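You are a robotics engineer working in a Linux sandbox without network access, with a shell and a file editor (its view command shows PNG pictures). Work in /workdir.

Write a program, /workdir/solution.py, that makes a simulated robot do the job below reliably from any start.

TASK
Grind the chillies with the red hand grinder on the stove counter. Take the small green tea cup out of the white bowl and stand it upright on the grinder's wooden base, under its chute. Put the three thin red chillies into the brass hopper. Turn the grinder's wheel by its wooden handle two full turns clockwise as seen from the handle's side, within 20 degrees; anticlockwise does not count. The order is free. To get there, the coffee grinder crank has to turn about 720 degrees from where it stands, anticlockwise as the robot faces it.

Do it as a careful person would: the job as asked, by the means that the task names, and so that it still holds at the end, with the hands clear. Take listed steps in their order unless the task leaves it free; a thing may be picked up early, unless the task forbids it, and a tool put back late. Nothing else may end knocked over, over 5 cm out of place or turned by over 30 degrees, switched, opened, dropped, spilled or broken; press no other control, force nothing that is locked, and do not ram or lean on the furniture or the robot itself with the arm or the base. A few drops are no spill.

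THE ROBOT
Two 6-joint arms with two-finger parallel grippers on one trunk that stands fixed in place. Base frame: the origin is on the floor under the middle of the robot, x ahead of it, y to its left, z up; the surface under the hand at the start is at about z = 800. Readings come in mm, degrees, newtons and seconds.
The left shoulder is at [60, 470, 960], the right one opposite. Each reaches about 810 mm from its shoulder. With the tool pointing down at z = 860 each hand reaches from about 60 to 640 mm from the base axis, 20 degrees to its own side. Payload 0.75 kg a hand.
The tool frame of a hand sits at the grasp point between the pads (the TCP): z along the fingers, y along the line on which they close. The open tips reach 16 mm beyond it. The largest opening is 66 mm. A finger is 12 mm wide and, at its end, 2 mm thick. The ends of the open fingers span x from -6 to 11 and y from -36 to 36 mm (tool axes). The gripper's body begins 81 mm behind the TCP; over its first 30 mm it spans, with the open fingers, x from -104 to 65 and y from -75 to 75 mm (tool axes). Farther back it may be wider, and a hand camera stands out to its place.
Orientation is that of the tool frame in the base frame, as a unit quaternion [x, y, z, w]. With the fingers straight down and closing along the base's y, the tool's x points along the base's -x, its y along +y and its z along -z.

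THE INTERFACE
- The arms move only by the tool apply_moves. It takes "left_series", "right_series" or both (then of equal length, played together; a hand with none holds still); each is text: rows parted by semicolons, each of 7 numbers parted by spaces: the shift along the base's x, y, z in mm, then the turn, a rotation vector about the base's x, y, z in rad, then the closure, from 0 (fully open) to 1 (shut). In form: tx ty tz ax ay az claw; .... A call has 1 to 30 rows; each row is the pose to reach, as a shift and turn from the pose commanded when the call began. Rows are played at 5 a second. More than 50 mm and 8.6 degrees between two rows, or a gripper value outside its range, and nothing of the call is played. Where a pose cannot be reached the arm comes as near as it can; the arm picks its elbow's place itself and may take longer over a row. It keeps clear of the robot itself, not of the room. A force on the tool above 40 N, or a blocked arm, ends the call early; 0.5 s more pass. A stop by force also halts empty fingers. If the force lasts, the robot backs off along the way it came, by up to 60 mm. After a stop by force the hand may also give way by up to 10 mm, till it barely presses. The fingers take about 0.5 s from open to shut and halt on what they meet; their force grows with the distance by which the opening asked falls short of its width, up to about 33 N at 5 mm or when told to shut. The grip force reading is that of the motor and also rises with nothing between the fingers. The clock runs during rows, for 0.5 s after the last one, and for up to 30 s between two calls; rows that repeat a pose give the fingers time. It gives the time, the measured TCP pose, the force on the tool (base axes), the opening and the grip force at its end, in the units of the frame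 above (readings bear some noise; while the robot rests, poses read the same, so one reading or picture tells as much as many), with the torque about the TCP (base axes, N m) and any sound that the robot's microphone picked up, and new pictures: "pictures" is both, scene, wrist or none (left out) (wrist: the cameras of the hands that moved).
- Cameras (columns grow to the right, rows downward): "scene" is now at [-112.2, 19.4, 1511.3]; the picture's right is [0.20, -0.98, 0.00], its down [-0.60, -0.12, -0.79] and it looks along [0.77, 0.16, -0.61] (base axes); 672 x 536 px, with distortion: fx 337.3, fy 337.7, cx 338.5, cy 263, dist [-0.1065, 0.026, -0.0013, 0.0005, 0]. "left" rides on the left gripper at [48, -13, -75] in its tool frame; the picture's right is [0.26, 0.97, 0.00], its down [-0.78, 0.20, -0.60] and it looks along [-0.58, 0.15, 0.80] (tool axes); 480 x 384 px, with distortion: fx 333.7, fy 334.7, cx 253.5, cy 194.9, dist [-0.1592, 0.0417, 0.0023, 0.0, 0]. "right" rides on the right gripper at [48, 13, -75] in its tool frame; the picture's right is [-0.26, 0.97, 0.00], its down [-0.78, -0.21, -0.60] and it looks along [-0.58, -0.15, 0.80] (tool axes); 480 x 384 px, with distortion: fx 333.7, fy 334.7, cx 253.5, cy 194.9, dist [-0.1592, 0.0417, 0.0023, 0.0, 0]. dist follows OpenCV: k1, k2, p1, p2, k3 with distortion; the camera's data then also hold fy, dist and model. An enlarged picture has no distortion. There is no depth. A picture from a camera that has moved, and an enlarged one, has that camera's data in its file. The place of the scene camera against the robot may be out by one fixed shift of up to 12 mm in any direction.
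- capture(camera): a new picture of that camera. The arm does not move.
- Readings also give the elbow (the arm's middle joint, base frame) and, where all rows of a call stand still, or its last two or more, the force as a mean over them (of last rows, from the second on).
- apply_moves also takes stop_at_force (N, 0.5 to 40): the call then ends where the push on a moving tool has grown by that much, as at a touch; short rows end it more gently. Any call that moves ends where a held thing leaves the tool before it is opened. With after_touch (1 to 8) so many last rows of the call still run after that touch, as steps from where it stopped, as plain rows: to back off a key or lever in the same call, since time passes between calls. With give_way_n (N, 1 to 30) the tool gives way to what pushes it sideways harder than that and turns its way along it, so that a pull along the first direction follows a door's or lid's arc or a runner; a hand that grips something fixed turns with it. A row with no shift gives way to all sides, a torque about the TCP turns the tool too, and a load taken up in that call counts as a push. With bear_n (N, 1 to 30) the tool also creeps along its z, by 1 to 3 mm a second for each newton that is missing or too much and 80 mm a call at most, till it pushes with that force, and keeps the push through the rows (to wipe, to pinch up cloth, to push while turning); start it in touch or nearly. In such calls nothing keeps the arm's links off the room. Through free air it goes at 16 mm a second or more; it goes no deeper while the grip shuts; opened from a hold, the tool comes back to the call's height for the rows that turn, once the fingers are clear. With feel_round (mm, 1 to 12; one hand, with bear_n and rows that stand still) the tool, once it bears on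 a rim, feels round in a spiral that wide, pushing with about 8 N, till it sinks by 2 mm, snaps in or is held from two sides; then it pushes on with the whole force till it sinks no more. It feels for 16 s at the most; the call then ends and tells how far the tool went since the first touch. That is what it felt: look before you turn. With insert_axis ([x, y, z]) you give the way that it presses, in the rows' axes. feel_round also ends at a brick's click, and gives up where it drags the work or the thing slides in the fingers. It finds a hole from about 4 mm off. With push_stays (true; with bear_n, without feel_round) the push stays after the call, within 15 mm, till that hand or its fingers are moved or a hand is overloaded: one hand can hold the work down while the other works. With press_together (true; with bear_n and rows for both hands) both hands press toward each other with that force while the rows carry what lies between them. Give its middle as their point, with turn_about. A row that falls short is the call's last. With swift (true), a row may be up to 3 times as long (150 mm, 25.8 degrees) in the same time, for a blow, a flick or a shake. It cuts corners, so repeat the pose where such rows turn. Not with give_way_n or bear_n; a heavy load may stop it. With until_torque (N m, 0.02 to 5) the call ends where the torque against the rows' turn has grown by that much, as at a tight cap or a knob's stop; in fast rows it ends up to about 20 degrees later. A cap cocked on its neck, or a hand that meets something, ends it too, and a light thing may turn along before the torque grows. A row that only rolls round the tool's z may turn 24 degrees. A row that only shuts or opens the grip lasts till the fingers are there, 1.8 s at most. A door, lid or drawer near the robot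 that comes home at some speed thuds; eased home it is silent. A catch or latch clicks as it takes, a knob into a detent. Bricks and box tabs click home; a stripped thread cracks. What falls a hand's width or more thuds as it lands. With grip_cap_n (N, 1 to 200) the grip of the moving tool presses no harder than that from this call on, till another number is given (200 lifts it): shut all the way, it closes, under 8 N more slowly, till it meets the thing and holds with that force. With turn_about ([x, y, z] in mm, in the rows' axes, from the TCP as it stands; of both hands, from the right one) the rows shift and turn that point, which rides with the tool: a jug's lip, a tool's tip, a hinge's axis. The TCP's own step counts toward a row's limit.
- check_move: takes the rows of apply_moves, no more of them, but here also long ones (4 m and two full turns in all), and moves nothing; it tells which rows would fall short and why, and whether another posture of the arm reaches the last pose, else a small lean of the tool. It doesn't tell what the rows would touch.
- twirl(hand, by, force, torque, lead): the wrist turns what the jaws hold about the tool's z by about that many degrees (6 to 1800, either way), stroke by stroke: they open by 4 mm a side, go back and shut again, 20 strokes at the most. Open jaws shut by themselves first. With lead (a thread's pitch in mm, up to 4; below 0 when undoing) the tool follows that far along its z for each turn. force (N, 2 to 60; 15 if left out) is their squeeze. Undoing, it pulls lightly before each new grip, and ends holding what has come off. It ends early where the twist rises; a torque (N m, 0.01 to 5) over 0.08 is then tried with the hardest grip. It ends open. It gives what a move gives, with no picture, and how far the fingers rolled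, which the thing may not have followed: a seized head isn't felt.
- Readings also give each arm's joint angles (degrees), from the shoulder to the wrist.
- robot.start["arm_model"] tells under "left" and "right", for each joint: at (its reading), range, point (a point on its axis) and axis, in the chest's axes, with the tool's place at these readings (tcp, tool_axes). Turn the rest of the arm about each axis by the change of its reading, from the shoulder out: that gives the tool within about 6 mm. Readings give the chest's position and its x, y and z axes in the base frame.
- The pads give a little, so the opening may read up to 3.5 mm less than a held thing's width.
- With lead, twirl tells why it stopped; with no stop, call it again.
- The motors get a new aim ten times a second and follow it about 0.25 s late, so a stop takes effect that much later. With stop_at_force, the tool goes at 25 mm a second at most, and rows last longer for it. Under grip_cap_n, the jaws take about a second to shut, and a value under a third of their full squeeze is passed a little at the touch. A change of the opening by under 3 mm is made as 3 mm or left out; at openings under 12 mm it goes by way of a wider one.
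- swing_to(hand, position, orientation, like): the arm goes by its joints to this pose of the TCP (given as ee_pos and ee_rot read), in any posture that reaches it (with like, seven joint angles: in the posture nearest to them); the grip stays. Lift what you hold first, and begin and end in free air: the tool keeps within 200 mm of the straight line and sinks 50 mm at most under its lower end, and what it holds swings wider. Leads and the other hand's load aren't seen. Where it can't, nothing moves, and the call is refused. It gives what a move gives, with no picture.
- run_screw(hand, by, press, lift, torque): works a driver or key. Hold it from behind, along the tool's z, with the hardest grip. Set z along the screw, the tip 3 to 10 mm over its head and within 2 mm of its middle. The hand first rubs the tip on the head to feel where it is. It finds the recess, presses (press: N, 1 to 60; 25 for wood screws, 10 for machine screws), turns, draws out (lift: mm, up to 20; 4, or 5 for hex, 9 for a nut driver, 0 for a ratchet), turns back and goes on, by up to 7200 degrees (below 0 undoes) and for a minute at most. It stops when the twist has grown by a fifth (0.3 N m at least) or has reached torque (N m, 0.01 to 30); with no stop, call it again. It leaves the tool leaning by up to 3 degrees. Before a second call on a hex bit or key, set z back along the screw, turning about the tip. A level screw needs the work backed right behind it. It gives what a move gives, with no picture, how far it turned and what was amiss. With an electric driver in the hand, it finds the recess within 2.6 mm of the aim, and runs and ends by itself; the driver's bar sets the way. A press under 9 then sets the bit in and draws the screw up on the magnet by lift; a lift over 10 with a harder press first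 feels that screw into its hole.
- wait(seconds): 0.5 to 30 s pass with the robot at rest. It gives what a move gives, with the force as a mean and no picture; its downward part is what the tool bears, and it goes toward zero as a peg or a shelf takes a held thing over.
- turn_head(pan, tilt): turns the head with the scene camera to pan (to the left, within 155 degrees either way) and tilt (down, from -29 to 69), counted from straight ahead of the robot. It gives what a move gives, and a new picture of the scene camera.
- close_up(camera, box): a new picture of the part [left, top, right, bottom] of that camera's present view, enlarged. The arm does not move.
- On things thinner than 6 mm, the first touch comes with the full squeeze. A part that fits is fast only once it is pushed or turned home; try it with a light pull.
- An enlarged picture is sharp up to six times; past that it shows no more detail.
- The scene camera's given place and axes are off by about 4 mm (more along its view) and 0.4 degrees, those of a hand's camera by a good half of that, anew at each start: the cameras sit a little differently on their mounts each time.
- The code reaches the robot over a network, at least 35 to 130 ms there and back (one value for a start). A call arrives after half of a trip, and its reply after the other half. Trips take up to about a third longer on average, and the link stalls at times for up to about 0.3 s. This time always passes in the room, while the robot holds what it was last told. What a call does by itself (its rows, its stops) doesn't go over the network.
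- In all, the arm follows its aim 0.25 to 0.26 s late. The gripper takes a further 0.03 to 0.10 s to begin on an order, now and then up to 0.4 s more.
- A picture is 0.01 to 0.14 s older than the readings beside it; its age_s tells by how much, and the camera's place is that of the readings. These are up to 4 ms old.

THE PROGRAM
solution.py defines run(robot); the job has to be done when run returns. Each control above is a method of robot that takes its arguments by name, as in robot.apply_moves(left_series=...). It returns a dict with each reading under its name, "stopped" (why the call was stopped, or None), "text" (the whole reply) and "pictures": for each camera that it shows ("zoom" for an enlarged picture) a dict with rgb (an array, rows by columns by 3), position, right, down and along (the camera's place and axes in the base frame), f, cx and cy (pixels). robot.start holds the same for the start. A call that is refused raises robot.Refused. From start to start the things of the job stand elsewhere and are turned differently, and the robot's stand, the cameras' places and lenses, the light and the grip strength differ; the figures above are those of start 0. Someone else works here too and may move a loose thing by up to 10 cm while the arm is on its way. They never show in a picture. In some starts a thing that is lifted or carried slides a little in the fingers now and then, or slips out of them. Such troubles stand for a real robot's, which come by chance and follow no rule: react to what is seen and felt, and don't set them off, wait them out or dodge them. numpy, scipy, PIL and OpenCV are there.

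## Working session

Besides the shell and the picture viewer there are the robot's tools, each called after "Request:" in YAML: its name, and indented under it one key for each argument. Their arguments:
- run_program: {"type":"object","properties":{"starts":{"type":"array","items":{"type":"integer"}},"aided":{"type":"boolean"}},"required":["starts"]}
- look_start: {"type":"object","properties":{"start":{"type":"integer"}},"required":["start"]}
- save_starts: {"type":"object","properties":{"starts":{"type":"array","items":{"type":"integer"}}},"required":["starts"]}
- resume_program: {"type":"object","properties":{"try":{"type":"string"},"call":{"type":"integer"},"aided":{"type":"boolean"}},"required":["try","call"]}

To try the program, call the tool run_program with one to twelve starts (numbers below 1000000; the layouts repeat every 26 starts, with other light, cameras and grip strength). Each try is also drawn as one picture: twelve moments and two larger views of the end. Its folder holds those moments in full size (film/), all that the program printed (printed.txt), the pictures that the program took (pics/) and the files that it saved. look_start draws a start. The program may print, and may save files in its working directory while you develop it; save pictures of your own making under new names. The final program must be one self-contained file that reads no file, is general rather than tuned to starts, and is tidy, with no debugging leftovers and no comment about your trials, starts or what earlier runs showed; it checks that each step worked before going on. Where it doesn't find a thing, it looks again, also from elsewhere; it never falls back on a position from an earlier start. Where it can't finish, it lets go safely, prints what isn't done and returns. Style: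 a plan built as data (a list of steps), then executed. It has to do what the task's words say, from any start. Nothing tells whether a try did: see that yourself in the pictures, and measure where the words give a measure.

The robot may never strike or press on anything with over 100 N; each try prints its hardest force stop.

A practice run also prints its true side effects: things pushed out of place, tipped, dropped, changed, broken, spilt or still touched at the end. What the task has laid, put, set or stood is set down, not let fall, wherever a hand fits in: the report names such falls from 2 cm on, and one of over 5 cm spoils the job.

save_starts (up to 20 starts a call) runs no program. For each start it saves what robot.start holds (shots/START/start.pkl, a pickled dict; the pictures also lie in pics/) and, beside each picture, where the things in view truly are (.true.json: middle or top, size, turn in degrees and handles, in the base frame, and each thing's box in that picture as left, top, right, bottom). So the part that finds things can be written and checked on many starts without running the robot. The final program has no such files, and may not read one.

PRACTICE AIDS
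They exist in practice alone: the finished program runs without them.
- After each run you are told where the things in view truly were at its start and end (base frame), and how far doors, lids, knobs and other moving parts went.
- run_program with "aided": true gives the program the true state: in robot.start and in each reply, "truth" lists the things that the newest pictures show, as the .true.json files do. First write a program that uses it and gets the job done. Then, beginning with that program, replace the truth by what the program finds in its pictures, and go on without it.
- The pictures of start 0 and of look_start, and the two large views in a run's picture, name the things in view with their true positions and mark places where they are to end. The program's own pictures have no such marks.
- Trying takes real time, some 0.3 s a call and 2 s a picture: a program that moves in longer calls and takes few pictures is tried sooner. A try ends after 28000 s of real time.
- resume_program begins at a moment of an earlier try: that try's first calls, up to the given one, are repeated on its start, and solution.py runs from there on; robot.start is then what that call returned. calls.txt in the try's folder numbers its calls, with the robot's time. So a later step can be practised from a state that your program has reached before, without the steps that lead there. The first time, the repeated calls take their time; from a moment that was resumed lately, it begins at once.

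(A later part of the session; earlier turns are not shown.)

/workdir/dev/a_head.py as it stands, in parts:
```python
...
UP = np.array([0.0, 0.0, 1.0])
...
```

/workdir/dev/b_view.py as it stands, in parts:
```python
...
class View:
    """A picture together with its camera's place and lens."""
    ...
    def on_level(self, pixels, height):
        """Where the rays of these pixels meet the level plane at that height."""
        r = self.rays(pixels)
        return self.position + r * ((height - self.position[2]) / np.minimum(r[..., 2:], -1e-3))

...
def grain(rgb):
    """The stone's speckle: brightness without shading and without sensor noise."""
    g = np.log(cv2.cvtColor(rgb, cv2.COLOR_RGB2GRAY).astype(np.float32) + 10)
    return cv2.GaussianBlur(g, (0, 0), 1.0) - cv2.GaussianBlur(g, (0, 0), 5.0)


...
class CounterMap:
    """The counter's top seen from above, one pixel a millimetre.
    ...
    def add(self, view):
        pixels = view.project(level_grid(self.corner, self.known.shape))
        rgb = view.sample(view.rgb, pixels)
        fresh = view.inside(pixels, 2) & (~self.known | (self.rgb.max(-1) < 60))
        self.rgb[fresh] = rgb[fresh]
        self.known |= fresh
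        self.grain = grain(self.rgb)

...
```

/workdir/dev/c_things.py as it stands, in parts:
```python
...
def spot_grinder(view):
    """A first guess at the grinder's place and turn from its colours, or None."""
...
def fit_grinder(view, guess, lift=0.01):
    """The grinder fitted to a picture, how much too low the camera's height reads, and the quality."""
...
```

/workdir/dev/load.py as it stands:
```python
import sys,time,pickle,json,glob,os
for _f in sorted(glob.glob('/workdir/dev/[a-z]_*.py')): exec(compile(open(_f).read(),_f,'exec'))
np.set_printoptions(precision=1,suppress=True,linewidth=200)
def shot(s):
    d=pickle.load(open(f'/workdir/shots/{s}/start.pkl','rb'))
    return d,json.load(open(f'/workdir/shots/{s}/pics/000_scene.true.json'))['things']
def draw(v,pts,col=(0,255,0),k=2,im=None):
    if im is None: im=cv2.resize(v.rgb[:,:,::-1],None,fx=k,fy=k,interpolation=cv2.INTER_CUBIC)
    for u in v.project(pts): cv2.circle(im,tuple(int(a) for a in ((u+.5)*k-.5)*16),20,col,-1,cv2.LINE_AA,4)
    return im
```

Request:
run_program:
  starts: [0,1,9,19,20,23]
  aided: true

```text
start 0: the program ran to its end; ended at 2 s after 8 calls; force stops 0; side effects: none; picture: runs/009_start0/film.png
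truly, at the start (base frame, mm): tea cup middle [635.0, -86.0, 837.0], turned -90.0 degrees; coffee grinder chute top [518.0, 111.0, 818.0], turned -2.0 degrees; chilli middle [376.0, -113.0, 805.0], turned -116.0 degrees; coffee grinder middle [520.0, 163.0, 936.0], turned -2.0 degrees; chilli middle [383.0, 240.0, 805.0], turned -110.0 degrees; chilli middle [376.0, -177.0, 805.0], turned -12.0 degrees; coffee grinder crank middle [580.0, 178.0, 962.0], turned to 0.1 degrees (shut 0.0, open 360.0); hob right zone button middle [600.0, 490.0, 860.0], slid to -0.0 (shut 0.0, open 2.0); annatto oil bottle middle [660.0, -485.0, 918.0], turned -90.0 degrees; hob plus button middle [600.0, 620.0, 860.0], slid to -0.0 (shut 0.0, open 2.0)
truly, at the end (base frame, mm): tea cup middle [635.0, -86.0, 837.0], turned -90.0 degrees; coffee grinder chute top [518.0, 111.0, 818.0], turned -2.0 degrees; chilli middle [376.0, -113.0, 805.0], turned -116.0 degrees; coffee grinder middle [520.0, 163.0, 936.0], turned -2.0 degrees; chilli middle [383.0, 240.0, 805.0], turned -110.0 degrees; chilli middle [376.0, -177.0, 805.0], turned -12.0 degrees; coffee grinder crank middle [580.0, 178.0, 962.0], turned to 0.1 degrees (shut 0.0, open 360.0); hob right zone button middle [600.0, 490.0, 860.0], slid to -0.0 (shut 0.0, open 2.0); annatto oil bottle middle [660.0, -485.0, 918.0], turned -90.0 degrees; hob plus button middle [600.0, 620.0, 860.0], slid to -0.0 (shut 0.0, open 2.0)
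truly, parts that move: coffee grinder crank turns from 0 (shut) to 360 (open) degrees: 0.1 at the start, 0.1 to 0.1 on the way, 0.1 at the end; hob right zone button slides from 0 (shut) to 2 (open) mm: -0 at the start, -0 to -0 on the way, -0 at the end; hob plus button slides from 0 (shut) to 2 (open) mm: -0 at the start, -0 to -0 on the way, -0 at the end

start 1: the program ran to its end; ended at 2 s after 8 calls; force stops 0; side effects: none; picture: runs/009_start1/film.png
truly, at the start (base frame, mm): tea cup middle [635.0, -86.0, 837.0], turned -90.0 degrees; coffee grinder chute top [432.0, 66.0, 818.0], turned 36.0 degrees; chilli middle [502.0, -129.0, 805.0], turned 94.0 degrees; coffee grinder middle [402.0, 109.0, 936.0], turned 36.0 degrees; chilli middle [513.0, 365.0, 805.0], turned -75.0 degrees; chilli middle [469.0, -277.0, 805.0], turned 136.0 degrees; coffee grinder crank middle [440.0, 157.0, 962.0], turned to 0.1 degrees (shut 0.0, open 360.0); hob right zone button middle [600.0, 490.0, 860.0], slid to -0.0 (shut 0.0, open 2.0); annatto oil bottle middle [660.0, -485.0, 918.0], turned -90.0 degrees; hob plus button middle [600.0, 620.0, 860.0], slid to -0.0 (shut 0.0, open 2.0)
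truly, at the end (base frame, mm): tea cup middle [635.0, -86.0, 837.0], turned -90.0 degrees; coffee grinder chute top [432.0, 66.0, 818.0], turned 36.0 degrees; chilli middle [502.0, -129.0, 805.0], turned 94.0 degrees; coffee grinder middle [402.0, 109.0, 936.0], turned 36.0 degrees; chilli middle [513.0, 365.0, 805.0], turned -75.0 degrees; chilli middle [469.0, -277.0, 805.0], turned 136.0 degrees; coffee grinder crank middle [440.0, 157.0, 962.0], turned to 0.1 degrees (shut 0.0, open 360.0); hob right zone button middle [600.0, 490.0, 860.0], slid to -0.0 (shut 0.0, open 2.0); annatto oil bottle middle [660.0, -485.0, 918.0], turned -90.0 degrees; hob plus button middle [600.0, 620.0, 860.0], slid to -0.0 (shut 0.0, open 2.0)
truly, parts that move: coffee grinder crank turns from 0 (shut) to 360 (open) degrees: 0.1 at the start, 0.1 to 0.1 on the way, 0.1 at the end; hob right zone button slides from 0 (shut) to 2 (open) mm: -0 at the start, -0 to -0 on the way, -0 at the end; hob plus button slides from 0 (shut) to 2 (open) mm: -0 at the start, -0 to -0 on the way, -0 at the end

start 9: the program ran to its end; ended at 2 s after 8 calls; force stops 0; side effects: none; picture: runs/009_start9/film.png
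truly, at the start (base frame, mm): tea cup middle [735.0, -186.0, 837.0], turned -90.0 degrees; chilli middle [559.0, -291.0, 805.0], turned -75.0 degrees; coffee grinder middle [485.0, -59.0, 936.0], turned 180.0 degrees; chilli middle [638.0, 198.0, 805.0], turned -4.0 degrees; chilli middle [584.0, -362.0, 805.0], turned -129.0 degrees; coffee grinder crank middle [426.0, -76.0, 962.0], turned to 0.1 degrees (shut 0.0, open 360.0)
truly, at the end (base frame, mm): tea cup middle [735.0, -186.0, 837.0], turned -90.0 degrees; chilli middle [559.0, -291.0, 805.0], turned -75.0 degrees; coffee grinder middle [485.0, -59.0, 936.0], turned 180.0 degrees; chilli middle [638.0, 198.0, 805.0], turned -4.0 degrees; chilli middle [584.0, -362.0, 805.0], turned -129.0 degrees; coffee grinder crank middle [426.0, -76.0, 962.0], turned to 0.1 degrees (shut 0.0, open 360.0)
truly, parts that move: coffee grinder crank turns from 0 (shut) to 360 (open) degrees: 0.1 at the start, 0.1 to 0.1 on the way, 0.1 at the end

start 19: the program ran to its end; ended at 2 s after 8 calls; force stops 0; side effects: none; picture: runs/009_start19/film.png
truly, at the start (base frame, mm): tea cup middle [635.0, -86.0, 837.0], turned -90.0 degrees; coffee grinder chute top [468.0, 113.0, 818.0], turned 33.0 degrees; chilli middle [445.0, -209.0, 805.0], turned -72.0 degrees; coffee grinder middle [440.0, 157.0, 936.0], turned 33.0 degrees; chilli middle [528.0, 339.0, 805.0], turned 150.0 degrees; chilli middle [496.0, -37.0, 805.0], turned -62.0 degrees; coffee grinder crank middle [481.0, 203.0, 962.0], turned to 0.1 degrees (shut 0.0, open 360.0); hob right zone button middle [600.0, 490.0, 860.0], slid to -0.0 (shut 0.0, open 2.0); annatto oil bottle middle [660.0, -485.0, 918.0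], turned -90.0 degrees; hob plus button middle [600.0, 620.0, 860.0], slid to -0.0 (shut 0.0, open 2.0)
truly, at the end (base frame, mm): tea cup middle [635.0, -86.0, 837.0], turned -90.0 degrees; coffee grinder chute top [468.0, 113.0, 818.0], turned 33.0 degrees; chilli middle [445.0, -209.0, 805.0], turned -72.0 degrees; coffee grinder middle [440.0, 157.0, 936.0], turned 33.0 degrees; chilli middle [528.0, 339.0, 805.0], turned 150.0 degrees; chilli middle [496.0, -37.0, 805.0], turned -62.0 degrees; coffee grinder crank middle [481.0, 203.0, 962.0], turned to 0.1 degrees (shut 0.0, open 360.0); hob right zone button middle [600.0, 490.0, 860.0], slid to -0.0 (shut 0.0, open 2.0); annatto oil bottle middle [660.0, -485.0, 918.0], turned -90.0 degrees; hob plus button middle [600.0, 620.0, 860.0], slid to -0.0 (shut 0.0, open 2.0)
truly, parts that move: coffee grinder crank turns from 0 (shut) to 360 (open) degrees: 0.1 at the start, 0.1 to 0.1 on the way, 0.1 at the end; hob right zone button slides from 0 (shut) to 2 (open) mm: -0 at the start, -0 to -0 on the way, -0 at the end; hob plus button slides from 0 (shut) to 2 (open) mm: -0 at the start, -0 to -0 on the way, -0 at the end

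start 20: the program ran to its end; ended at 10 s after 11 calls; force stops 0; side effects: none; picture: runs/009_start20/film.png
truly, at the start (base frame, mm): coffee grinder chute top [120.0, 818.0, 818.0], turned 0.0 degrees; chilli middle [403.0, 799.0, 805.0], turned -52.0 degrees; coffee grinder middle [120.0, 870.0, 936.0], turned 0.0 degrees; chilli middle [3.0, 780.0, 805.0], turned 135.0 degrees; chilli middle [227.0, 882.0, 805.0], turned 86.0 degrees; coffee grinder crank middle [179.0, 887.0, 962.0], turned to 0.1 degrees (shut 0.0, open 360.0); stock powder jar lid middle [-8.0, 1090.0, 1015.0], turned 0.0 degrees; stock powder jar middle [-8.0, 1090.0, 912.0], turned 0.0 degrees
truly, at the end (base frame, mm): tea cup middle [286.0, 1035.0, 837.0], turned 0.0 degrees; coffee grinder chute top [120.0, 818.0, 818.0], turned 0.0 degrees; chilli middle [403.0, 799.0, 805.0], turned -52.0 degrees; coffee grinder middle [120.0, 870.0, 936.0], turned 0.0 degrees; chilli middle [3.0, 780.0, 805.0], turned 135.0 degrees; chilli middle [227.0, 882.0, 805.0], turned 86.0 degrees; coffee grinder crank middle [179.0, 887.0, 962.0], turned to 0.1 degrees (shut 0.0, open 360.0)
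truly, parts that move: coffee grinder crank turns from 0 (shut) to 360 (open) degrees: 0.1 at the start, 0.1 to 0.1 on the way, 0.1 at the end

start 23: the program ran to its end; ended at 2 s after 8 calls; force stops 0; side effects: none; picture: runs/009_start23/film.png
truly, at the start (base frame, mm): tea cup middle [585.0, -136.0, 837.0], turned -90.0 degrees; coffee grinder chute top [349.0, 57.0, 818.0], turned -12.0 degrees; chilli middle [318.0, -270.0, 805.0], turned -9.0 degrees; coffee grinder middle [359.0, 108.0, 936.0], turned -12.0 degrees; chilli middle [501.0, 188.0, 805.0], turned -31.0 degrees; chilli middle [372.0, -107.0, 805.0], turned -98.0 degrees; coffee grinder crank middle [421.0, 112.0, 962.0], turned to 0.1 degrees (shut 0.0, open 360.0); hob right zone button middle [550.0, 440.0, 860.0], slid to -0.0 (shut 0.0, open 2.0); hob plus button middle [550.0, 570.0, 860.0], slid to -0.0 (shut 0.0, open 2.0); annatto oil bottle middle [610.0, -535.0, 918.0], turned -90.0 degrees; hob power button middle [550.0, 640.0, 860.0], slid to -0.0 (shut 0.0, open 2.0)
truly, at the end (base frame, mm): tea cup middle [585.0, -136.0, 837.0], turned -90.0 degrees; coffee grinder chute top [349.0, 57.0, 818.0], turned -12.0 degrees; chilli middle [318.0, -270.0, 805.0], turned -9.0 degrees; coffee grinder middle [359.0, 108.0, 936.0], turned -12.0 degrees; chilli middle [501.0, 188.0, 805.0], turned -31.0 degrees; chilli middle [372.0, -107.0, 805.0], turned -98.0 degrees; coffee grinder crank middle [421.0, 112.0, 962.0], turned to 0.1 degrees (shut 0.0, open 360.0); hob right zone button middle [550.0, 440.0, 860.0], slid to -0.0 (shut 0.0, open 2.0); hob plus button middle [550.0, 570.0, 860.0], slid to -0.0 (shut 0.0, open 2.0); annatto oil bottle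 middle [610.0, -535.0, 918.0], turned -90.0 degrees; hob power button middle [550.0, 640.0, 860.0], slid to -0.0 (shut 0.0, open 2.0)
truly, parts that move: coffee grinder crank turns from 0 (shut) to 360 (open) degrees: 0.1 at the start, 0.1 to 0.1 on the way, 0.1 at the end; hob right zone button slides from 0 (shut) to 2 (open) mm: -0 at the start, -0 to -0 on the way, -0 at the end; hob plus button slides from 0 (shut) to 2 (open) mm: -0 at the start, -0 to -0 on the way, -0 at the end; hob power button slides from 0 (shut) to 2 (open) mm: -0 at the start, -0 to -0 on the way, -0 at the end
```

```bash
cd /workdir; cat > t7.py <<'E'
exec(open('dev/load.py').read())
ims=[]
for s in (0,9,20):
    st,r,Z=pickle.load(open(f'runs/009_start{s}/data.pkl','rb'))
    g=spot_grinder(View(r['pictures']['scene']));g,dz,sh=fit_grinder(View(Z[0]),g,10)
    M=CounterMap(g.origin)
    for z in Z:
        v=View(z);v.position=v.position+UP*dz;M.add(v)
    e=ndimage.median_filter(np.abs(M.grain[::2,::2]),11)
    a=cv2.resize(M.rgb[:,:,::-1],(620,620),interpolation=cv2.INTER_AREA)
    b=cv2.cvtColor(np.clip(e*4000,0,255).astype(np.uint8),cv2.COLOR_GRAY2BGR)
    ims.append(np.vstack([a[::-1],b[::-1]]));print(M.corner,dz,sh)
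cv2.imwrite('m0.png',np.hstack(ims))
v=View(shot(0)[0]['pictures']['scene']);print(v.on_level(np.array([[118,391],[660,497.],[0,520]]),833))
E
python3 t7.py
```

```text
[-102. -471.] -2.7104302003730556 0.6728971962616822
[-128. -680.] -7.753172286472038 0.6794871794871795
[-491.  254.] 3.94237380360376 0.755868544600939
[[ 170.9  593.3  833. ]
 [ 173.3 -523.2  833. ]
 [ -97.9  628.2  833. ]]
```

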